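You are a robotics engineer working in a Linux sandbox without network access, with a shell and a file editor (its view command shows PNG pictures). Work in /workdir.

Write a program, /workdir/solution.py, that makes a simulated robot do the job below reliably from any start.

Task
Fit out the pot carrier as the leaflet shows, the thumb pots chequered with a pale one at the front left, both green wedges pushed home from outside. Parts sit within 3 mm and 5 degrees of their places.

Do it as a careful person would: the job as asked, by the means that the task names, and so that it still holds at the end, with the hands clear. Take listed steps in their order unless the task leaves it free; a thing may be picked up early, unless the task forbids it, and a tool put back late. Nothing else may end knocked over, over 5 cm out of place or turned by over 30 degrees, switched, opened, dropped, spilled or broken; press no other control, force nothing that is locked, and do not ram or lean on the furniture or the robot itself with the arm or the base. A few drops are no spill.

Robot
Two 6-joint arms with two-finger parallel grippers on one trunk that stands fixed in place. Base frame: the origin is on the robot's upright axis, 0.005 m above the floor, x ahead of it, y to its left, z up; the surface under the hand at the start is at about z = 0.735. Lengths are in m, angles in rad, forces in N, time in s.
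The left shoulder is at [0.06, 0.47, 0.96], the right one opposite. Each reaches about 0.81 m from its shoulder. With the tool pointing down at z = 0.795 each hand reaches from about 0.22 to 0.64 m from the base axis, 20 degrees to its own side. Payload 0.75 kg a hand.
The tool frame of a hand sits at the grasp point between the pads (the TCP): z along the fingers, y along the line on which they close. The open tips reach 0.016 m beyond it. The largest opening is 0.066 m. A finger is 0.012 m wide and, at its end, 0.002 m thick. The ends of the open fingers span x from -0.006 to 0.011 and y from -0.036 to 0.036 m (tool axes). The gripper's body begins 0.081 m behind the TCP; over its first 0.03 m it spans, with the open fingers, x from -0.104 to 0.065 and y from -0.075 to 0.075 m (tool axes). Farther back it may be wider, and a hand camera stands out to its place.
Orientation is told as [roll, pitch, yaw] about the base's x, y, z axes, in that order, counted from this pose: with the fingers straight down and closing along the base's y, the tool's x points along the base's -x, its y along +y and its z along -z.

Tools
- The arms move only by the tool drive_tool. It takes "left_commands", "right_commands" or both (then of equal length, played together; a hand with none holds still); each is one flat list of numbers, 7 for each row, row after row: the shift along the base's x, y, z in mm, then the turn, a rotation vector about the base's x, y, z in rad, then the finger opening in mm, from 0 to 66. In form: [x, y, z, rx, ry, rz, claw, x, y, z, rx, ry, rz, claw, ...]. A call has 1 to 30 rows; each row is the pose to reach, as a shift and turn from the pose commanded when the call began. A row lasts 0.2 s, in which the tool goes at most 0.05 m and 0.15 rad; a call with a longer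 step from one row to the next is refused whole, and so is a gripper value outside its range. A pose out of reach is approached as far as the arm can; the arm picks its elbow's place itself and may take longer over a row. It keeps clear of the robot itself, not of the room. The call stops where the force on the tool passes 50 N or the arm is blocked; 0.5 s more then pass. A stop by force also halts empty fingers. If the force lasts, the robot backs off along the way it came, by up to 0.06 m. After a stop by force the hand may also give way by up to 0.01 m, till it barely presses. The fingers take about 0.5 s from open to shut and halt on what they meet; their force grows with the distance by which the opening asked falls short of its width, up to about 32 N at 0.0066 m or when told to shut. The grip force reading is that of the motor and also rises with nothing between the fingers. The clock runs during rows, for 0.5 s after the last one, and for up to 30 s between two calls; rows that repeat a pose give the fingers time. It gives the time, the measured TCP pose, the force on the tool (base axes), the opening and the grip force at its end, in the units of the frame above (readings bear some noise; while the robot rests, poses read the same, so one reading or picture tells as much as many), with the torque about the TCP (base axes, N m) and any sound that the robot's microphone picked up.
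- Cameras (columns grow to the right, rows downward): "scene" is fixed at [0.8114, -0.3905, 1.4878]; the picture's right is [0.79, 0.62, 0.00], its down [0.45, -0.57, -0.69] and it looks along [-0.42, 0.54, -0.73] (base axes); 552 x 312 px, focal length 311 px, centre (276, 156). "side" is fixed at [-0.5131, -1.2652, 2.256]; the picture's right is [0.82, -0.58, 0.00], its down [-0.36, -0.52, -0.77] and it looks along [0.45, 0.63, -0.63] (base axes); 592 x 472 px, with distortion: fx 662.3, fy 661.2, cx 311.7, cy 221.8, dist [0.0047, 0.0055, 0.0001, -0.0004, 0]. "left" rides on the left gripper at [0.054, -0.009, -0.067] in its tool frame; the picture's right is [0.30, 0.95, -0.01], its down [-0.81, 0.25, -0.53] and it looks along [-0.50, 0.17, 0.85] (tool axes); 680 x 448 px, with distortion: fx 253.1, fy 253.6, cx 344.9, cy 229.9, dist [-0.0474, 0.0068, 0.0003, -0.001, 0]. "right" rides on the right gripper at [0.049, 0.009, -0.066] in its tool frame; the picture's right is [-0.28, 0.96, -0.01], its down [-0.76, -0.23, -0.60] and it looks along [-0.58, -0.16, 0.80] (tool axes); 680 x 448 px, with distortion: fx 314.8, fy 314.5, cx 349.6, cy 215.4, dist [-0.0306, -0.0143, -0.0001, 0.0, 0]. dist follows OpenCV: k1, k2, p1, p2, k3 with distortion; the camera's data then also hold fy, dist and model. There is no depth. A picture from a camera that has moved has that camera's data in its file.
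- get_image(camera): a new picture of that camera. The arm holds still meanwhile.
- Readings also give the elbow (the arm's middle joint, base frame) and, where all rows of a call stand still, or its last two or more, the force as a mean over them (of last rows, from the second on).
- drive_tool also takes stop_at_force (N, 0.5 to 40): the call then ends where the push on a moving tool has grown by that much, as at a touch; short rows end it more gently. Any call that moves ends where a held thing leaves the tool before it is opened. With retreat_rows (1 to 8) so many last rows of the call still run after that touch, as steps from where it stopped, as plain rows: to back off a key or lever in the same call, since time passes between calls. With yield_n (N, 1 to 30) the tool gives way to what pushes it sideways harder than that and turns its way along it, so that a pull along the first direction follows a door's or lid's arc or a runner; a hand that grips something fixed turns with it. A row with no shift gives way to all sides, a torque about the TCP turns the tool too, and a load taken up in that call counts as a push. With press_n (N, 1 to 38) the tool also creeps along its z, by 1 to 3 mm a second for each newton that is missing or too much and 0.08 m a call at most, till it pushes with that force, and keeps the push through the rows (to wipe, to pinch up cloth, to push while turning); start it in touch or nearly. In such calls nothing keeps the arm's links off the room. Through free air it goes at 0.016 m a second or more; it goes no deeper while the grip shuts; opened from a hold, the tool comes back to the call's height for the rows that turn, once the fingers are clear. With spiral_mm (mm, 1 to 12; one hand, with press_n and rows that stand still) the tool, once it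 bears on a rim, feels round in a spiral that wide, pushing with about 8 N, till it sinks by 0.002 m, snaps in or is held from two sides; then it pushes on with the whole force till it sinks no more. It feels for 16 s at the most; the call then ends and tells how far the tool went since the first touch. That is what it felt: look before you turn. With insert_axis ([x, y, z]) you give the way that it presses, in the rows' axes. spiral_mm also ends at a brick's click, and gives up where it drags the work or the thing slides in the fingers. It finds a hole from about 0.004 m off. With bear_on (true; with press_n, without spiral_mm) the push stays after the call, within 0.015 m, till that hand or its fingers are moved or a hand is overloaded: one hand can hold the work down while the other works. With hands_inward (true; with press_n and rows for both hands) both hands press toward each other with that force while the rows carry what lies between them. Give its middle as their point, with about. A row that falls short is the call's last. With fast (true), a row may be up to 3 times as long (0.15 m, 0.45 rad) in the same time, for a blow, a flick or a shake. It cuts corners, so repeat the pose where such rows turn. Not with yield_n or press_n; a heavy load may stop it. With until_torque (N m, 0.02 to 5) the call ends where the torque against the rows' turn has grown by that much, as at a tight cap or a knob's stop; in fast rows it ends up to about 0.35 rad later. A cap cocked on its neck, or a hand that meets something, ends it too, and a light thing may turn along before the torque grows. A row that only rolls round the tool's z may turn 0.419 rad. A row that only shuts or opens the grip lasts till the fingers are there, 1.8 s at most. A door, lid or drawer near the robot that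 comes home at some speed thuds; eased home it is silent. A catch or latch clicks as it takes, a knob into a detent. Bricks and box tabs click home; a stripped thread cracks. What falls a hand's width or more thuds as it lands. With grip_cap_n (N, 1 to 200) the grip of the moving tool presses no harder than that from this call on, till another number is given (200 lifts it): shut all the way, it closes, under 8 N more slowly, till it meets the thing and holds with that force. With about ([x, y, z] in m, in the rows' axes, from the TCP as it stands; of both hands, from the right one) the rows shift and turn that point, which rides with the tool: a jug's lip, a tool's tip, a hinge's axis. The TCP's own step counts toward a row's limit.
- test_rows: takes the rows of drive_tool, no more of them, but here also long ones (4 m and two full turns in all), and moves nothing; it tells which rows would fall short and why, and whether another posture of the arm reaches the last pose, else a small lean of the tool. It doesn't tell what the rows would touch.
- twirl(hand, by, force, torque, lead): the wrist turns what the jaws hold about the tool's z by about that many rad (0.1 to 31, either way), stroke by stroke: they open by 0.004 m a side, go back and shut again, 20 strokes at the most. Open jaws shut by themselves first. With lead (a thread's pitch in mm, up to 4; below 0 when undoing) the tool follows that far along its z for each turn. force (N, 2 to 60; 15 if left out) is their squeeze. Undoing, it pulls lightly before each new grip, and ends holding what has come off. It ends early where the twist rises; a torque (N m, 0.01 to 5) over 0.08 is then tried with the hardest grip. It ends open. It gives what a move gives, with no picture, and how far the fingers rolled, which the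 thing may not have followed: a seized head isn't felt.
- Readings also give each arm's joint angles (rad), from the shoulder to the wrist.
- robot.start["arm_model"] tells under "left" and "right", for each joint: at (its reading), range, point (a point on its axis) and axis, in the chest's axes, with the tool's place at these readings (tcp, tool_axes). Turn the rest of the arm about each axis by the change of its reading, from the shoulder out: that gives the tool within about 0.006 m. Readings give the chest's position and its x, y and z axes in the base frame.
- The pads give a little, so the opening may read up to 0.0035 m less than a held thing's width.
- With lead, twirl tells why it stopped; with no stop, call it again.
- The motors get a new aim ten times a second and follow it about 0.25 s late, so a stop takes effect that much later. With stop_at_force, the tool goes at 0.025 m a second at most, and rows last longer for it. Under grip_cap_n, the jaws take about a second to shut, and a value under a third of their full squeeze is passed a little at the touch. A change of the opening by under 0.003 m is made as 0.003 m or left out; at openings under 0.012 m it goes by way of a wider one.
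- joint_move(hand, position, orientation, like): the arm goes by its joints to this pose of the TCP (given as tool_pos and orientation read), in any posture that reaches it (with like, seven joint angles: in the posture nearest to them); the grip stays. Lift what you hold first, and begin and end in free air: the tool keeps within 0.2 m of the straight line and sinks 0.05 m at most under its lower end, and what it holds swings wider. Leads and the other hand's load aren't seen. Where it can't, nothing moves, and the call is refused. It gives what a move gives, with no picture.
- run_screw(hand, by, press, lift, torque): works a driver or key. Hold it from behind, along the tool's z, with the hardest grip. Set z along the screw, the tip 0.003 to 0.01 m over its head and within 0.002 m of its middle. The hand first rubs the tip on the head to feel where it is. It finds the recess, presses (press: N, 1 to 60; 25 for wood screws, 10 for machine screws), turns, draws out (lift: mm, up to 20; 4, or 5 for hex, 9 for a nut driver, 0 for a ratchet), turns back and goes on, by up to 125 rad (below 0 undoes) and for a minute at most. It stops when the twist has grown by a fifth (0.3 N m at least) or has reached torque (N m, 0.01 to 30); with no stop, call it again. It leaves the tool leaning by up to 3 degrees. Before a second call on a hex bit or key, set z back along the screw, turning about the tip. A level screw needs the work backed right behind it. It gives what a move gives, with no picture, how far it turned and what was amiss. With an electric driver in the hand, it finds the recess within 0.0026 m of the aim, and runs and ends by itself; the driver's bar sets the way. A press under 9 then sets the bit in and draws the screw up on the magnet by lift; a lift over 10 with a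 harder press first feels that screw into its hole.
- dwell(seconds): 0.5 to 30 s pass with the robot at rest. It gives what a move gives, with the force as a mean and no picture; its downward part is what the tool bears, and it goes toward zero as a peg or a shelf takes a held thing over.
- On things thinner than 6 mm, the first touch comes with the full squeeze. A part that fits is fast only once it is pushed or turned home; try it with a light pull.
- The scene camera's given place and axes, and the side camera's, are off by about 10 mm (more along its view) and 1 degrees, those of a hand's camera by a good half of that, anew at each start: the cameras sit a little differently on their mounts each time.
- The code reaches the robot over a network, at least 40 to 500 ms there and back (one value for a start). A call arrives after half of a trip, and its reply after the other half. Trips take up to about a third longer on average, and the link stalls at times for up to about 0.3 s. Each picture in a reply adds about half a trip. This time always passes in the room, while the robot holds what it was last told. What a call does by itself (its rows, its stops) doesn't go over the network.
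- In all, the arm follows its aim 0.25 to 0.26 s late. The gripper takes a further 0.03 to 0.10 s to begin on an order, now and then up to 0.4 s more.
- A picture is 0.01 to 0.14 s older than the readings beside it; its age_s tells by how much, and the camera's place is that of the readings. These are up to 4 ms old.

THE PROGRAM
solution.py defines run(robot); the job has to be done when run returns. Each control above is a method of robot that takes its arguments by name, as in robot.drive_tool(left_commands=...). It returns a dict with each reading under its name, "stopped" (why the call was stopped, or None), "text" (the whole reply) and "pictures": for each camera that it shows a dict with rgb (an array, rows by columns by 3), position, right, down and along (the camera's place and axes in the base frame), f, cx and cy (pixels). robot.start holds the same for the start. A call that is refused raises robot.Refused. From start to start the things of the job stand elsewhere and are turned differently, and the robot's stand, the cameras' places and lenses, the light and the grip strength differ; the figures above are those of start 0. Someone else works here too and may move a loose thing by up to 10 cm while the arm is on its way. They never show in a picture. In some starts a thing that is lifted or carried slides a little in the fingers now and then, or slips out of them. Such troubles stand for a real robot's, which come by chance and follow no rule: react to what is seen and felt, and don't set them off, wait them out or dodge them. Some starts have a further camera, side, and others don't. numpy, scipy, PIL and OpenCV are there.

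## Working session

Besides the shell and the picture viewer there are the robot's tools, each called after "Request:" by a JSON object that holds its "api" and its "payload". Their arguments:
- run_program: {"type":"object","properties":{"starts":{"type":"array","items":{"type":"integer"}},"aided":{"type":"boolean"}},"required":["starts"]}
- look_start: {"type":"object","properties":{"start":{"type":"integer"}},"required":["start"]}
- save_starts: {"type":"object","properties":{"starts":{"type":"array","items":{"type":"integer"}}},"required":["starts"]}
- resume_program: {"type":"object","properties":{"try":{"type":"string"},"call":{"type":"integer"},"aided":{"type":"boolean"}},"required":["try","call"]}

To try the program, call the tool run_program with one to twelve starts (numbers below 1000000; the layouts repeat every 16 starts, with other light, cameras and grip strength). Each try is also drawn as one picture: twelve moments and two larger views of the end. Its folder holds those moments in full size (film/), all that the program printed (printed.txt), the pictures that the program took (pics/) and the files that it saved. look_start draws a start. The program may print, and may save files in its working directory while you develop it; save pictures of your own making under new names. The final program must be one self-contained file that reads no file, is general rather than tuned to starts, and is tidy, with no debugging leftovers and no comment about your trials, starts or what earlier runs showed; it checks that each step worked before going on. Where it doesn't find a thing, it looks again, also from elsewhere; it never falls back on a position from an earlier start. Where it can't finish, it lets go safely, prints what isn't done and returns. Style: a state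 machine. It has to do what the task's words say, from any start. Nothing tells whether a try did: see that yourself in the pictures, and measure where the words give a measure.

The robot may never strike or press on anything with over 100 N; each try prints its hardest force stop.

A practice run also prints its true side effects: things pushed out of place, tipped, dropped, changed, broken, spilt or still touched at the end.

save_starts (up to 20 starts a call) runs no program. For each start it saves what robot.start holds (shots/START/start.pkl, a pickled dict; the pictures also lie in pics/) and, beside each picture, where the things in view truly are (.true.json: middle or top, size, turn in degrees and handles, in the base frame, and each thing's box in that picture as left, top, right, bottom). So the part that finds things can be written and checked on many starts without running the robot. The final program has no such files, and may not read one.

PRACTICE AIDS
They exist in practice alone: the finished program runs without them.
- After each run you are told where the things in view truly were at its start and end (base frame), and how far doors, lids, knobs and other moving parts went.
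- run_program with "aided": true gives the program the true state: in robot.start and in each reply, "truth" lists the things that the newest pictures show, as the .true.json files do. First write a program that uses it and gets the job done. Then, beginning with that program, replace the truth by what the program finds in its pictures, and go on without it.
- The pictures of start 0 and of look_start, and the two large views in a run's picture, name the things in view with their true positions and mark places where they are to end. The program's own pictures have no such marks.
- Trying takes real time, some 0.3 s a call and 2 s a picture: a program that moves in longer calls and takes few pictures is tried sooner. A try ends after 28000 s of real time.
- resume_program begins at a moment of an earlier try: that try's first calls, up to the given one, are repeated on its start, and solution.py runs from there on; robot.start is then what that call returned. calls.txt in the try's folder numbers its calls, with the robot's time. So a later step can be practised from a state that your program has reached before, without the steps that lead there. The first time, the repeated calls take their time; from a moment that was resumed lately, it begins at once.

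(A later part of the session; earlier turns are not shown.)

View /workdir/v/a.png

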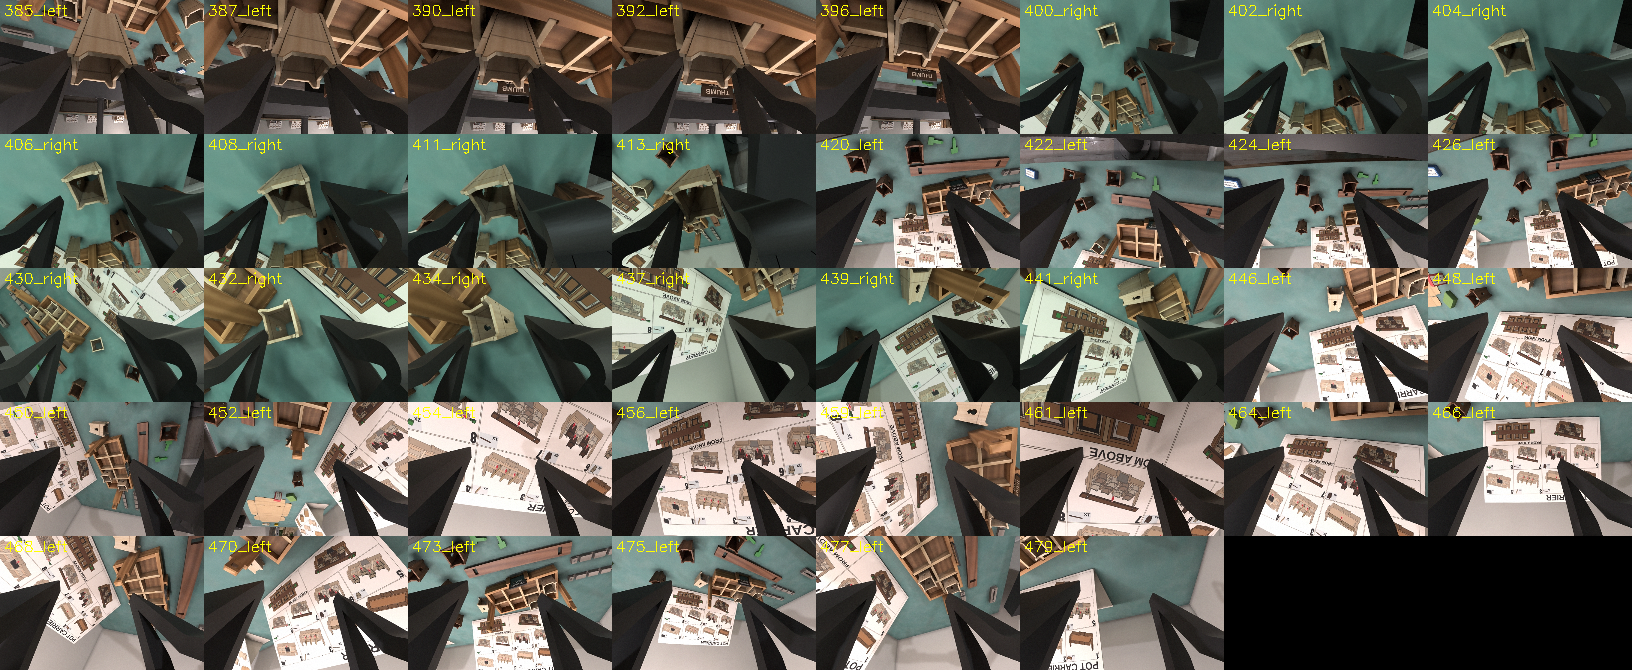

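```bash
cd /workdir && wc -c src/*.py && cat src/h_eyes.py
```

```text
  8564 src/a_geom.py
  9565 src/b_parts.py
 14189 src/c_vision.py
 15863 src/d_world.py
 14300 src/e_search.py
  7336 src/e_space.py
  9845 src/f_arms.py
 27280 src/g_plan.py
  7840 src/h_eyes.py
 31096 src/i_job.py
145878 total


# ---------------------------------------------------------------- looking

def about_pinch(part, spread):
    """A covariance that is given at the finger ends, told in the held part's own axes."""
    carry = adjoint(inv(part.local) @ AT_PINCH)
    return carry @ spread @ carry.T


SEATED_PLAY = {"long divider": doubt((0.7, 0.4, 1.5), (0.5, 0.7, 0.2)),
               "short divider": doubt((0.7, 0.4, 1.5), (0.5, 1.3, 0.4)),
               "sign": doubt((0.7, 0.4, 2), (0.7, 1, 0.7)),
               "pot": doubt((3, 3, 0.7), (0.7, 0.7, 4)),
               "handle": doubt((0.7, 0.7, 1.5), (1.5, 0.6, 0.2)),
               "wedge": doubt((3, 0.7, 1), (2, 2, 3))}
PLAY_BETWEEN_PADS = {"long divider": (0.05, 0.1), "short divider": (0.05, 0.1), "sign": (0.03, 0.02)}


def jolt(body):
    """How far a body may have moved since it was last seen, given what holds it."""
    if body.askew:
        half, to_middle = (body.solid.high - body.solid.low) / 2, adjoint(pose(body.solid.middle))
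        levers = np.sqrt(half @ half - half ** 2)
        return to_middle @ doubt(3, 3 * MM / levers / DEG) @ to_middle.T
    if isinstance(body.parent, Hand):
        across, tilt = PLAY_BETWEEN_PADS.get(body.kind, (0.3, 2))
        return about_pinch(body, doubt((3, across, 3), (tilt, 4, tilt)))
    if body.kind == "carrier":
        return doubt((3, 3, 0.05), (0.02, 0.02, 1.2))
    if body.kind == "stand":
        return doubt(0.5, 0.1)
    if body.parent.kind == "stand":
        return doubt((0.7, 0.5, 0.4), (0.3, 0.3, 0.5))
    if body.parent.kind == "carrier":
        return SEATED_PLAY[body.kind]
    return in_own_axes(doubt((5, 5, 0.3), (0.15, 0.15, min(8, 0.25 / body.solid.radius))), body.place)


class Eyes:
    """Takes the hand cameras to where they can see, and keeps the scene up to date."""

    SPOTS = {"left": ((0.33, 0.18), (0.5, 0.1), (0.58, 0.25), (0.66, 0.44), (0.5, 0.5), (0.31, 0.48)),
             "right": ((0.33, -0.12), (0.55, -0.12), (0.52, 0.12), (0.35, 0.1))}

    def __init__(self, scene, arms):
        self.scene, self.arms = scene, arms
        self.random = np.random.default_rng(0)

    def look(self, hand, *focus, wide=False, second=None):
        """Takes a picture and fits the bodies in focus; if wide, all the others nearby too.

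        A second hand adds its picture of the same moment.
        """
        scene, pictures = self.scene, [self.arms[h].snap() for h in (hand, second) if h]
        bases = [body.parent for body in focus if body.parent in scene.bodies]
        focus = list(dict.fromkeys([*bases, *focus]))
        near = [body for body in scene.bodies if wide and body not in focus
                and np.linalg.norm((body.place - pictures[0].camera)[:3, 3]) < 0.42]
        for body in scene.bodies:
            body.fits = []
        for body in sorted(focus + near, key=lambda body: body.kind != "carrier"):
            body.seen = scene.see(pictures, body, jolt(body) if body in focus else None)
            if body.seen is False:
                body.seen = scene.see(pictures, body, jolt(body) * (6 if body in focus else 1))
            if body.seen:
                body.misses = 0
            elif sum(fit.count for fit in body.fits) > 80:
                body.misses += 1
        if wide:
            self.map_ground(pictures)
        return pictures[0]

    def map_ground(self, pictures):
        for picture in pictures:
            self.scene.ground.take_in(picture, self.scene.table_z)
        for body in self.scene.bodies:
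            if not isinstance(body.parent, Hand):
                self.scene.ground.account_for(self.scene.shape(body), RACK * (body.kind in SLATS))

    def go_see(self, hand, points, distance, slant, **wishes):
        """Takes a hand to a viewpoint; False if there is none within its reach."""
        arm = self.arms[hand]
        if not self.scene.held_by(hand):
            arm.open_aloft(OPEN)
        tool = viewpoint(self.scene, arm, points, distance, slant, **wishes)
        return tool is not None and arm.travel(tool)

    def make_room(self, hand):
        """Sends the other hand out of the way; where this one hems it in, this one goes first."""
        other = self.arms[self.scene.other_hand(hand)]
        if not other.park() and self.arms[hand].park():
            other.park()

    def scan(self, hand, spots):
        """Pictures of the table round each spot, from changing sides."""
        pictures, sides = [], []
        self.make_room(hand)
        for x, y in spots:
            middle = np.array([x, y, self.scene.table_z + 0.02])
            points = middle + np.array(list(itertools.product((-0.07, 0, 0.07), (-0.1, 0, 0.1), (0,))))
            if self.go_see(hand, points, 0.33, 25, floor=0.23, unlike=[middle + s for s in sides[-2:]]):
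                pictures.append(self.look(hand, wide=True))
                sides.append(pictures[-1].camera[:3, 3] - middle)
        return pictures

    def scan_table(self, scatter=0.0):
        return [picture for name, spots in self.SPOTS.items() for picture in self.scan(
            self.scene.hands[name], self.random.normal(spots, scatter))]

    def nearest_hand(self, point):
        return min(self.arms, key=lambda hand: np.linalg.norm(hand.chain.shoulder - point))

    def scan_round(self, point):
        hand, turn = self.nearest_hand(point), self.random.uniform(0, 2 * np.pi)
        return self.scan(hand, [(point + rot_z(turn + k * np.pi / 2)[:, 0] * 0.06)[:2]
                                for k in range(4)])

    def settle(self, pictures):
        """Maps the ground anew from pictures that were taken before the arms' errors were known."""
        scene = self.scene
        scene.ground = Ground(scene.own_width)
        with scene.looking_back():
            for picture in pictures:
                scene.recall(picture)
        self.map_ground(pictures)
        scene.ground.find_wall()

    def find_missing(self, pictures, earlier_searches=0, lost_kinds=()):
        """Searches the pictures for all the parts that aren't known, less strictly each time."""
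        scene, least = self.scene, 0.72 - 0.02 * earlier_searches
        with scene.looking_back():
            for kind in COUNTS:
                if kind == "sign" and not scene.of_kind("stand"):
                    for stand in find_parts(scene, pictures, "sign in stand", 1, least):
                        stand.kind = "stand"
                        scene.add(kind, shifted(stand.place, UP * STAND_FLOOR * MM),
                                  doubt((0.7, 0.4, 0.4), (1.5, 0.3, 0.5)), stand)
                elif kind != "sign" and scene.missing(kind):
                    find_parts(scene, pictures, kind, scene.missing(kind), least)
            for kind in COUNTS:
                if kind in lost_kinds and scene.missing(kind):
                    find_parts(scene, pictures, kind, scene.missing(kind), least, fallen=True)
        self.map_ground([])

    def go_see_part(self, hand, part, place, distance, slant, **wishes):
        outline = self.scene.shape(part, place).outline()
        outline = outline[outline[:, 2] >= np.median(outline[:, 2])]
        return self.go_see(hand, outline[::max(1, len(outline) // 24)], distance, slant, but=[part],
                           facing=place[:3, 1] if part.kind in SLATS else None, **wishes)

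    def inspect(self, hand, part, views, also=()):
        """Looks at a part from that many sides; whether it showed."""
        eyes, shown = [], 0
        for _ in range(views + 1):
            distance = 0.15 + 0.6 * part.solid.radius
            if shown < views and self.go_see_part(hand, part, part.place, distance, 35, unlike=eyes):
                picture = self.look(hand, part, *also, wide=True)
                eyes.append(picture.camera[:3, 3])
                shown += bool(part.seen)
        return shown > 0
```

```bash
cd /workdir && cat src/i_job.py
```

```text
# ---------------------------------------------------------------- the job

MOST_TRIES = 14


class State(enum.Enum):
    SURVEY = "survey"
    CHOOSE = "choose"
    SEARCH = "search"
    APPROACH = "approach"
    GRIP = "grip"
    TOW = "tow"
    SLIDE = "slide"
    LIFT = "lift"
    HAND_OVER = "hand_over"
    CARRY = "carry"
    SET_DOWN = "set_down"
    ENTER = "enter"
    FEED = "feed"
    RELEASE = "release"
    CHECK = "check"
    RECOVER = "recover"
    REVIEW = "review"
    FINISH = "finish"
    END = "end"


class Fitter:
    """The state machine: each state is a method that returns the next state."""

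    def __init__(self, robot):
        self.robot, self.scene = robot, Scene(robot.start)
        self.arms = {hand: Arm(robot, self.scene, hand) for hand in self.scene.hands.values()}
        self.eyes = Eyes(self.scene, self.arms)
        self.carrier = self.carrier_place = self.seat = self.move = self.giving = self.watcher = None
        self.seats, self.done, self.reviewed = [], set(), set()
        self.last_seen, self.lost_kinds = None, set()
        self.dither, self.random = np.zeros(6), np.random.default_rng(0)
        self.troubles = self.searches = self.returns = 0

    def run(self):
        state = State.SURVEY
        while state is not State.END:
            try:
                state = getattr(self, state.value)()
            except (Trouble, self.robot.Refused) as trouble:
                state = self.after_trouble(state, trouble)
        undone = [seat.name for seat in self.seats if seat not in self.done]
        if undone or not self.seats:
            print("Not done:", ", ".join(undone) or "everything, as the carrier wasn't found")
        else:
            print("The pot carrier is fitted out.")

    def after_trouble(self, state, trouble):
        print(f"{state.value}: {trouble}")
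        self.troubles += 1
        self.move, self.giving = self.giving or self.move, None
        if state is State.FINISH:
            return State.END
        return State.RECOVER if self.troubles < 25 else State.FINISH

    # ------------------------------------------------------------ helpers

    @property
    def arm(self):
        return self.arms[self.move.hand]

    @property
    def holding(self):
        return self.move is not None and self.scene.held_by(self.move.hand) is not None

    def loose_parts(self, seat):
        parts = [part for part in self.scene.of_kind(seat.kind)
                 if all(part is not other.part for other in self.seats)]
        if seat.pale is None or not parts:
            return parts
        shades = {pot: np.median(pot.shades) for pot in self.scene.of_kind("pot") if pot.shades}
        middle = np.mean(np.percentile(list(shades.values()), (20, 80)))
        return [pot for pot in parts if pot in shades and (shades[pot] > middle) == seat.pale]

    def errors(self, part, seat):
        """How far the part's leading corners are beside their way in, and have yet to go."""
        corners = np.array(list(itertools.product(*zip(part.solid.low, part.solid.high))))
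        home = seat.nearest(part.place, self.scene.scale)
        goals = apply(home, corners * self.scene.scale)
        leading = (goals - goals.mean(0)) @ seat.way < 0
        apart = (apply(part.place, corners * self.scene.scale) - goals)[leading]
        to_go = apart @ seat.way
        return np.abs((apart - np.outer(to_go, seat.way)) @ home[:3, :3]).max(), to_go.max()

    def beside(self):
        return self.errors(self.move.part, self.move.seat)[0]

    def way_left(self):
        return self.errors(self.move.part, self.move.seat)[1]

    def has_entered(self, depth=2.2 * MM):
        gate = self.move.seat.entry * self.scene.scale
        return self.beside() < 8 * MM and self.way_left() < gate - depth

    def is_home(self, part, seat, slack=1.0):
        scale = self.scene.scale
        middle = pose(part.solid.middle * scale)
        error = offset(seat.nearest(part.place, scale) @ middle, part.place @ middle)
        error[2] = max(0, error[2])  # it can't truly be lower than its seat
        return (np.linalg.norm(error[:3]) < 1.9 * MM * slack
                and np.linalg.norm(error[3:]) < 3.6 * DEG * slack
                and self.errors(part, seat)[1] < 2.2 * MM * slack)

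    def will_do(self, seat):
        return seat.part is not None and self.is_home(seat.part, seat, 1.35)

    def tool_at_part(self, height):
        tool = self.move.grip.tool(self.move.part.place, self.move.slack)
        return shifted(tool, rise_of(tool) * height)

    def tool_for(self, height):
        """The tool's pose with the held part that far from home; a wedge keeps its head up."""
        seat, part = self.move.seat, self.move.part
        home = nudged(seat.places(self.scene.scale)[self.move.twin], self.dither)
        early = np.clip(height / 0.026, 0, 1)
        off_the_bottom = UP * (1 - seat.way[2]) * (1 + 0.9 * early) * MM
        return pose(home[:3, 3] + seat.way * height + off_the_bottom,
                    rot_exp(np.cross(seat.way, UP) * early * 2 * DEG) @ home[:3, :3]) @ inv(part.local)

    def off_aim(self, tool, along_weight):
        """How far the held part's ends are from where that tool pose would have them."""
        part, way = self.move.part, self.move.seat.way
        ends = np.outer((-1, 1), part.solid.high * (1, 0, 0))
        apart = apply(tool @ part.local, ends) - apply(part.place, ends)
        beside = np.linalg.norm(apart - np.outer(apart @ way, way), axis=1)
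        return max(*beside, along_weight * abs(apart.mean(0) @ way))

    def hover(self, height, near):
        """Hops to that far from home until the part is seen to have come near enough."""
        for tries in range(14):
            self.arm.hop(self.tool_for(height), self.move.seat.way)
            if self.off_aim(self.tool_for(height), 0.4) < near or tries % 5 == 4:
                self.watch()
                if self.off_aim(self.tool_for(height), 0.4) < 1.25 * near:
                    return
            near *= 1.1
        raise Trouble(f"the arm doesn't hold the {self.move.part.kind} steady")

    def try_elsewhere(self):
        """Shifts and turns the aim a little, in case the pictures mislead."""
        x, y, turn = self.random.uniform(-0.7, 0.7, 3) * MM
        self.dither = np.array([x, y, 0, 0, 0, 0.6 * turn / self.move.part.solid.radius])

    def part_has_moved(self):
        way = offset(self.move.start, self.move.part.place)
        return np.linalg.norm(way[:3]) > 0.01 or np.linalg.norm(way[3:]) > 10 * DEG

    def has_slid(self, slack):
        way = offset(self.move.hold, inv(self.move.part.local) @ AT_PINCH) / slack
        return np.linalg.norm(way[:3]) > 3 * MM or np.linalg.norm(way[3:]) > 2.5 * DEG

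    def check_hold(self):
        move = self.move
        if move.hand.gap < max(move.grip.width - 0.009, 0.0008):
            if not self.giving:
                self.lose(move.part)
            raise Trouble(f"the {move.part.kind} is not in the fingers")

    def unseat(self, part):
        for seat in self.seats:
            if seat.part is part:
                seat.part = None
                self.done.discard(seat)

    def lose(self, part):
        self.unseat(part)
        self.last_seen = part.place[:3, 3]
        self.lost_kinds.add(part.kind)
        self.reviewed.clear()
        if part is not self.carrier:
            self.scene.remove(part)

    def post_watcher(self):
        """Takes the other hand to where its camera sees the part go in."""
        move, seat, other = self.move, self.move.seat, self.scene.other_hand(self.move.hand)
        entering = self.tool_for(seat.entry / 2) @ move.part.local
        keep_off = [shape for height in (0, seat.entry + 0.05)
                    for shape in self.arm.shapes(self.tool_for(height))]
        posted = seat.tight and self.eyes.go_see_part(other, move.part, entering, 0.22, 55,
                                                      keep_off=keep_off)
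        self.watcher = other if posted else None

    def watch(self):
        """Measures the part against its seat, from its own hand and from the other."""
        part, base = self.move.part, self.move.seat.parent
        if self.holding:
            self.check_hold()
            self.scene.loosen(part, jolt(part) / 25 ** 2)
        self.scene.loosen(self.carrier, jolt(self.carrier) / 20 ** 2)
        bases = [base] if base in self.scene.bodies else []
        self.eyes.look(self.move.hand, *bases, part, second=self.watcher)
        if self.holding and bases and (base.misses or part.misses > 1):
            raise Trouble(f"the {part.kind} can't be seen against the {base.kind}")
        if self.holding and self.has_slid(3):
            raise Trouble(f"the {part.kind} has slid in the fingers")

    def let_go(self):
        """Takes any load off the arm, opens the fingers and draws them up; where the part was.

        Pots stand close together, so there the fingers open fully only on their way up.
        """
        move, arm = self.move, self.arm
        if move.seat.tight or move.purpose is Purpose.TOW:
            arm.follow([move.hand.read], touching=True)
        place, width = move.part.place, max(move.grip.width, move.hand.gap)
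        if move.part.kind == "pot" and move.seat.parent is self.carrier:
            arm.ease_open(min(OPEN, width + 0.006))
        else:
            arm.set_claw(min(OPEN, width + LET_GO))
        at_first, arm.claw = arm.claw, min(OPEN, width + LET_GO)
        arm.glide(shifted(move.hand.place, UP * 0.04), 0.01, first_claws=[at_first] * 2)
        return place

    def grip_as_it_is(self):
        grip = copy.copy(self.move.grip)
        grip.local, grip.width = inv(self.move.part.local), max(grip.width, self.move.hand.gap)
        return grip

    def replan_put(self):
        """Fits the move to how the part now sits in the fingers; False if it has to change hands.

        A part that can't reach its seat, or keeps giving trouble, is set aside for a new grip.
        """
        move = self.move
        planner, grip = Planner(self.scene, move.part), self.grip_as_it_is()
        move.hold, is_sign = grip.local @ AT_PINCH, move.part.kind == "sign"
        twin = planner.put(move.hand, grip, move.seat)[1]
        if twin is not None and (move.troubles % 4 < 3 if is_sign else move.troubles < 2):
            move.twin = twin
            return True
        if is_sign:
            return False
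        stages = [{(move.hand, grip): 0}]
        if self.seat.kind == move.part.kind and move.troubles < 3:
            stages.append(planner.puts(self.seat))
        stop = planner.best_stop(*stages)[1]
        if stop:
            move.seat, move.twin = stop, 0
        return stop is not None

    def set_aside(self):
        """Lowers the held part onto bare table, or else onto what is under it, and lets go."""
        hand, part, goal = self.move.hand, self.move.part, over_bare_table(self.scene, self.arm)
        if goal is not None:
            with contextlib.suppress(Trouble):
                self.eyes.make_room(hand)
                self.arm.reach(goal)
        others, tool = self.scene.shapes([part]), hand.place
        while room_for(self.scene, self.arm.shapes(tool), others, 0.002) > 0.001:
            tool = shifted(tool, -UP * 0.002)
        self.arm.glide(tool, touching=True)
        self.let_go()
        self.lose(part)

    # ------------------------------------------------------------ states

    def survey(self):
        """Looks the table over and finds the carrier and the parts."""
        scene, pictures = self.scene, []
        with scene.looking_back():
            for name, hand in scene.hands.items():
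                picture = scene.take_in(hand, self.robot.start["pictures"][name])
                scene.see_fingers(picture)
                hand.table_hue = picture.table_hue
                pictures.append(picture)
        self.eyes.map_ground(pictures)
        for scatter in (0, 0.04, 0.08):
            pictures += self.eyes.scan_table(scatter)
            with scene.looking_back():
                self.carrier = find_carrier(scene, pictures)
            if self.carrier:
                self.eyes.settle(pictures)
                self.eyes.find_missing(pictures)
                self.seats, self.carrier_place = leaflet_steps(self.carrier), self.carrier.place
                return State.CHOOSE
        return State.FINISH

    def choose(self):
        """Plans the next move toward the first step of the leaflet that isn't done."""
        seat = self.seat = next((seat for seat in self.seats if seat not in self.done), None)
        if self.carrier.misses > 1:
            return State.SEARCH
        if (seat is None or seat.kind == "handle") and not self.done <= self.reviewed:
            return State.REVIEW
        if seat is None:
            return self.choose_way_back()
        parts = [seat.part] if seat.part else self.loose_parts(seat)
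        missing = self.scene.missing(seat.kind)
        if missing and (self.searches < 3 or missing > 2 or not parts):
            return State.SEARCH
        self.searches = 0
        self.move = (plan_move(self.scene, parts, seat)[1] or self.uncovering(seat)) if parts else None
        seat.tries += 1 if self.move else 5
        if self.move is None or seat.tries > MOST_TRIES:
            return self.choose_without_move(seat, parts)
        return State.APPROACH

    def uncovering(self, seat):
        """A move that takes a wedge or the handle off again, to get at a pot that has shifted."""
        covers = [each for each in self.seats if each.part and each.kind in ("handle", "wedge")]
        if not covers or seat.kind != "pot" or self.will_do(seat):
            return None
        return Planner(self.scene, covers[-1].part).by_way_of_table(covers[-1])[1]

    def choose_without_move(self, seat, parts):
        """Leaves a part that only just sits right; others may be misjudged and are sought anew."""
        if self.will_do(seat):
            self.done.add(seat)
        elif seat.tries > MOST_TRIES:
            print(f"There is no way left to fit the {seat.name}.")
            return State.FINISH
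        else:
            for part in parts:
                self.lose(part)
        return State.CHOOSE

    def choose_way_back(self):
        """Has the carrier slid back if it has come far from where it stood."""
        way = offset(self.carrier.place, self.carrier_place)
        self.returns += 1
        if self.returns > 3 or (np.hypot(*way[:2]) < 0.038 and abs(way[5]) < 23 * DEG):
            return State.FINISH
        places = [nudged(self.carrier.place, way * share) for share in (0.8, 1)]
        self.move = best_of(plan_tows(self.scene, self.carrier, places))[1]
        return State.APPROACH if self.move else State.FINISH

    def search(self):
        """Looks for what is missing, first round where it was last seen, then everywhere."""
        self.searches += 1
        if self.searches > 6:
< truncated lines 339-359 >
...o be in its seat if the pictures show it there."""
        seat, scene = self.seat, self.scene
        if seat and not seat.part and not self.holding and scene.missing(seat.kind):
            home = seat.places(scene.scale)[0]
            if support(scene, pictures, seat.kind, home) > 0.8:
                seat.part = scene.add(seat.kind, home, SEATED_PLAY[seat.kind] / 4, self.carrier)
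                self.look_closer(self.eyes.nearest_hand(home[:3, 3]), seat)

    def approach(self):
        """Brings the open hand over the part, and sees that this is still there."""
        move, arm = self.move, self.arm
        hand, part = move.hand, move.part
        self.eyes.make_room(hand)
        self.watcher, self.dither = None, np.zeros(6)
        arm.open_aloft(move.opening)
        arm.go_above(self.tool_at_part(0.03))
        self.eyes.look(hand, part, wide=True)
        if not (part.parent.seen if part.seen is None else part.seen):
            if not self.eyes.inspect(hand, part, 1):
                self.lose(part)
                raise Trouble(f"the {part.kind} is no longer where it was")
            arm.open_aloft(move.opening)
        if self.part_has_moved():
            return State.CHOOSE
        arm.reach(self.tool_at_part(0.03))
        return State.GRIP

    def grip(self):
        """Takes the fingers down round the part by sight, and shuts them."""
        move, arm, reached = self.move, self.arm, []
        sought = [body for body in self.scene.bodies if body in (move.part, move.part.parent)]
        for tries in range(9):
            self.eyes.look(move.hand, move.part, second=self.giving and self.giving.hand)
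            if self.part_has_moved() or sum(body.misses for body in sought) >= len(sought):
                if move.part.askew and not self.giving:
                    self.lose(move.part)
                raise Trouble(f"the {move.part.kind} has moved")
            goal = self.tool_at_part(0) @ AT_PINCH
            height = (move.hand.place @ AT_PINCH - goal)[:3, 3] @ rise_of(goal)
            miss = np.abs(offset(self.tool_at_part(height) @ AT_PINCH, move.hand.place @ AT_PINCH)[:3])
            held_up = len(reached) > 2 and min(reached[-2:]) > 1.7 * MM and height > 0.7 * reached[-2]
            ease = MM * (1 + max(held_up, (tries - 2) / 3))
            if abs(height) < 1.7 * ease and (miss < np.array([2, 1.4, 2]) * ease).all():
                arm.set_claw(0)
                on_table = {Purpose.TOW: State.TOW, Purpose.SLIDE: State.SLIDE}
                return on_table.get(move.purpose, State.LIFT)
            if held_up:
                break
            astride = (miss < np.array([4, 2.2, 4]) * (ease + MM * (height < 0.01))).all()
            reached = reached + [height] if astride else []
            if not arm.glide(self.tool_at_part(0 if astride else 0.025), 0.008):
                break
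        raise Trouble(f"the fingers don't get round the {move.part.kind}")

    def tow(self):
        """Draws the part over the table."""
        move, scene, part = self.move, self.scene, self.move.part
        start, goal = part.place, move.seat.places(scene.scale)[0]
        hold = inv(start) @ move.hand.place
        steps = int(np.linalg.norm(((goal - start) @ hold)[:3, 3]) / 0.02) + 1
        for step in range(steps):
            before = move.hand.place
            self.arm.glide(between(start, goal, (step + 1) / steps) @ hold, 0.004, touching=True)
            motion = move.hand.place @ inv(before)
            guess = pose((*(motion @ part.place)[:2, 3], start[2, 3]),
                         rot_z(yaw_of(motion)) @ part.place[:3, :3])
            scene.put(part, scene.table, guess, jolt(part))
            self.eyes.look(move.hand, part)
        self.let_go()
        scene.loosen(part, jolt(part))
        self.eyes.inspect(move.hand, part, 1)
        if part is self.carrier:
            self.reviewed.clear()
        return State.CHOOSE

    def slide(self):
        """Presses the finger ends on a fallen part and draws it into the open, to be sought anew.

        The arm is softer the farther out it is, so its aim lies deeper there.
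        """
        move, arm = self.move, self.arm
        way = (move.seat.places(self.scene.scale)[0] - move.start)[:3, 3]
        reach = np.hypot(*(move.hand.place[:2, 3] - arm.chain.shoulder[:2]))
        pressed = shifted(self.tool_at_part(0), -UP * 0.028 * reach)
        arm.glide(pressed, 0.004, touching=True)
        arm.follow(arm.line(pressed, shifted(pressed, way), 0.004), touching=True, stop_at_force=30)
        self.lose(move.part)
        self.last_seen = move.hand.place[:3, 3]
        arm.rise()
        return State.CHOOSE

    def lift(self):
        """Lifts the part and sees how it sits in the fingers; one that is in its seat stays."""
        move, scene = self.move, self.scene
        hand, part, seat = move.hand, move.part, move.seat
        in_seat = seat.part is part and self.has_entered()
        way_out = next((each.way for each in self.seats if each.part is part), UP)
        miss = offset(self.tool_at_part(0) @ AT_PINCH, hand.place @ AT_PINCH) * (1, 0, 1, 0, 1, 0)
        squared = nudged(hand.place @ AT_PINCH, -miss) @ inv(move.grip.local @ AT_PINCH)
        unsquared = offset(squared, part.place) * 0.4 * (part.kind not in SLATS)
        self.check_hold()
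        self.unseat(part)
        part.askew = move.purpose is Purpose.HAND_OVER
        scene.put(part, hand, squared, np.outer(unsquared, unsquared))
        scene.loosen(part, jolt(part) / 6 + about_pinch(part, doubt(0.12, 0.25 * (part.kind != "sign"))))
        if in_seat:
            move.twin = seat.twin_of(part.place)
            self.post_watcher()
            self.watch()
            return State.FEED if seat.tight else State.SET_DOWN
        if self.giving:
            giver, self.giving = self.arms[self.giving.hand], None
            giver.set_claw(min(OPEN, giver.hand.gap + LET_GO))
            giver.glide(giver.hand.place @ pose(-UP * 0.06))
            self.eyes.make_room(hand)
        else:
            self.arm.glide(shifted(hand.place, way_out * 0.04), 0.01, touching=True)
        self.check_hold()
        self.eyes.look(hand, part)
        return State.CARRY

    def hand_over(self):
        """Holds the part out to the other hand, which can take it with a better grip."""
        move, part, taker = self.move, self.move.part, self.scene.other_hand(self.move.hand)
        self.seat.tries += 1
        meeting = None
        if part.kind == self.seat.kind and self.seat.tries <= MOST_TRIES:
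            meeting = Meeting(self.scene, part, self.seat).best(move.hand, self.grip_as_it_is())[1]
        if meeting is None:
            raise Trouble(f"the other hand can't take the {part.kind} over")
        place, grip = meeting
        self.eyes.make_room(move.hand)
        self.arm.reach(place @ inv(part.local))
        self.check_hold()
        self.eyes.look(move.hand, part)
        self.giving = move
        self.move = Move(taker, part, grip, 0, Meeting.opening(grip), self.seat, 0, Purpose.CARRY)
        self.arm.open_aloft(self.move.opening)
        self.arm.reach(self.tool_at_part(0.03) @ pose(-UP * 0.04))
        self.eyes.look(taker, part, second=move.hand)
        self.arm.glide(self.tool_at_part(0.03))
        return State.GRIP

    def carry(self):
        """Brings the part to just before its seat."""
        move, arm = self.move, self.arm
        if move.purpose is Purpose.HAND_OVER or not self.replan_put():
            return State.HAND_OVER
        seat, self.dither = move.seat, np.zeros(6)
        clear, aloft = seat.entry + 0.018, UP * (1 - seat.way[2]) * 0.012
        arm.go_above(self.tool_for(clear))
        self.check_hold()
        self.eyes.look(move.hand, self.carrier, move.part, wide=True)
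        if seat.parent.misses:
            self.eyes.inspect(move.hand, seat.parent, 1)
            raise Trouble(f"the {seat.parent.kind} has moved")
        if self.has_slid(1):
            return State.CARRY
        self.post_watcher()
        for tries in range(4):
            arm.reach(shifted(self.tool_for(clear), aloft))
            self.watch()
            if self.off_aim(shifted(self.tool_for(clear), aloft), 0) < (4 + tries) * MM:
                return State.ENTER if seat.tight else State.SET_DOWN
        raise Trouble(f"the arm doesn't bring the {move.part.kind} to its place")

    def set_down(self):
        """Lowers the part onto its place, and tries again until it stands right."""
        move, seat = self.move, self.move.seat
        for tries in range(6):
            self.hover(5 * MM, 0.8 * MM if seat is self.seat else 3 * MM)
            self.arm.dip(self.way_left() + (0.8 + 0.5 * tries) * MM, UP)
            self.watch()
            if self.way_left() < (1.3 + 0.4 * tries) * MM:
                if seat is not self.seat or self.is_home(move.part, seat, 0.7 + 0.1 * tries):
                    return State.RELEASE
                miss = offset(seat.nearest(move.part.place, self.scene.scale), move.part.place)
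                self.dither[:2] -= np.clip(miss[:2], -2 * MM, 2 * MM) / 2
        raise Trouble(f"the {move.part.kind} doesn't come down on its place")

    def enter(self):
        """Lines the part up and dips it into its seat, aiming off by what the dips have drifted."""
        move, seat = self.move, self.move.seat
        gate = seat.entry * self.scene.scale
        before, near = (2.5 * MM, 0.9 * MM) if seat.kind == "wedge" else (4 * MM, 0.55 * MM)
        for tries in range(8):
            self.dither = np.zeros(6)
            if tries > 1 and tries % 3:
                self.try_elsewhere()
            lead = np.sum(move.drifts, 0) / (len(move.drifts) + 1) * seat.way[2]
            self.dither[:2] -= lead
            self.hover(gate + before, near)
            self.dither[:2] += lead
            lined_up, hold = move.part.place, move.part.local
            for _ in range(2):
                self.arm.dip(self.way_left() - gate + 4.5 * MM, seat.way)
                self.watch()
                if self.has_entered():
                    return State.FEED
                if not self.has_entered(0.7 * MM):
                    break
            drift = offset(lined_up, move.hand.place @ hold)[:2]
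            swing = offset(hold, move.part.local)[:2]
            move.drifts.append(np.clip(drift, -3.5 * MM, 3.5 * MM) + np.clip(swing, -MM, MM))
        raise Trouble(f"the {move.part.kind} won't go in")

    def feed(self):
        """Pushes the part home by steps, and eases off where it sticks."""
        gates, stalls = self.move.seat.gates * self.scene.scale, 0
        most_stalls = 3 if self.move.part.kind == "wedge" else 5
        while (left := self.way_left()) > 0.8 * MM and stalls < most_stalls:
            height = max(left - (0.008 if stalls else 0.016), -1.5 * MM,
                         *(gate - 6 * MM for gate in gates if gate < left + 1.5 * MM))
            self.arm.glide(self.tool_for(height), 0.004, touching=True)
            self.watch()
            if self.way_left() > 0.7 * left + 0.3 * height:
                if self.way_left() < 1.6 * MM:
                    break
                stalls += 1
                self.try_elsewhere()
                self.arm.glide(self.tool_for(self.way_left() + 2.5 * MM), touching=True)
                self.watch()
        if not self.has_entered():
            raise Trouble(f"the {self.move.part.kind} won't go in")
        return State.RELEASE

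    def release(self):
        move, scene, place = self.move, self.scene, self.let_go()
        sunk = (move.seat.nearest(place, scene.scale) - place)[2, 3]
        scene.put(move.part, move.seat.parent, shifted(place, UP * max(0, sunk)),
                  doubt((0.2, 0.2, 0.6), 0.3))
        move.seat.part = move.part
        for body in scene.bodies:
            if body is move.part or body.parent is self.carrier:
                scene.loosen(body, jolt(body) / (5 if body is move.part else 20))
        return State.CHECK

    def check(self):
        """Sees whether the part sits in its place, from more sides where one look leaves doubt."""
        seat, part = self.move.seat, self.move.part
        self.watch()
        if seat is self.seat:
            self.done.add(seat)
            self.reviewed.discard(seat)
            if not (part.seen and self.is_home(part, seat, 0.85)):
                self.look_closer(self.move.hand, seat)
        return State.CHOOSE

    def look_closer(self, hand, seat, slack=1.0):
        self.done.discard(seat)
        self.eyes.make_room(hand)
        if not self.eyes.inspect(hand, seat.part, 2):
            self.lose(seat.part)
            raise Trouble(f"the {seat.name} doesn't show in its seat")
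        if self.is_home(seat.part, seat, slack):
            self.done.add(seat)

    def recover(self):
        """Backs the hands out after trouble; a held part gets another try or is set aside.

        A wedge is left in its slot, as it might drag the carrier along.
        """
        move = self.move
        if move:
            move.part.failed_holds.append((move.hand, move.grip))
        if self.holding:
            move.troubles += 1
            if move.seat.kind == "wedge" and move.seat.tight and self.has_entered():
                return State.RELEASE
            back = move.seat.entry + 0.02 - self.way_left()
            if back > 0 and self.beside() < 0.02:
                self.arm.glide(shifted(move.hand.place, move.seat.way * back), touching=True)
            if move.troubles <= (10 if move.part.kind == "sign" else 4):
                self.arm.rise()
                self.eyes.make_room(move.hand)
                self.check_hold()
                self.eyes.look(move.hand, self.carrier, move.part, wide=True)
                return State.SEARCH if self.carrier.misses > 1 else State.CARRY
            self.set_aside()
        for arm in self.arms.values():
            if arm.claw < arm.hand.gap - 0.002:
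                arm.set_claw(min(OPEN, arm.hand.gap + LET_GO))
            arm.rise()
        return State.CHOOSE if self.seats else State.SURVEY

    def review(self):
        """Looks over what stands out of the carrier, and takes back any step that has not held."""
        hand = self.eyes.nearest_hand(self.carrier.place[:3, 3])
        seats = [seat for seat in self.seats if seat in self.done and "divider" not in seat.kind]
        self.reviewed = set(self.done)
        self.eyes.make_room(hand)
        self.eyes.inspect(hand, self.carrier, 2, [seat.part for seat in seats])
        for seat in seats:
            if seat.part.misses or not self.is_home(seat.part, seat, 1.15):
                self.look_closer(hand, seat, 1.2)
        return State.CHOOSE

    def finish(self):
        if self.holding:
            self.set_aside()
        for arm in self.arms.values():
            arm.rise()
        for arm in self.arms.values():
            arm.park()
        return State.END


def run(robot):
    Fitter(robot).run()
```

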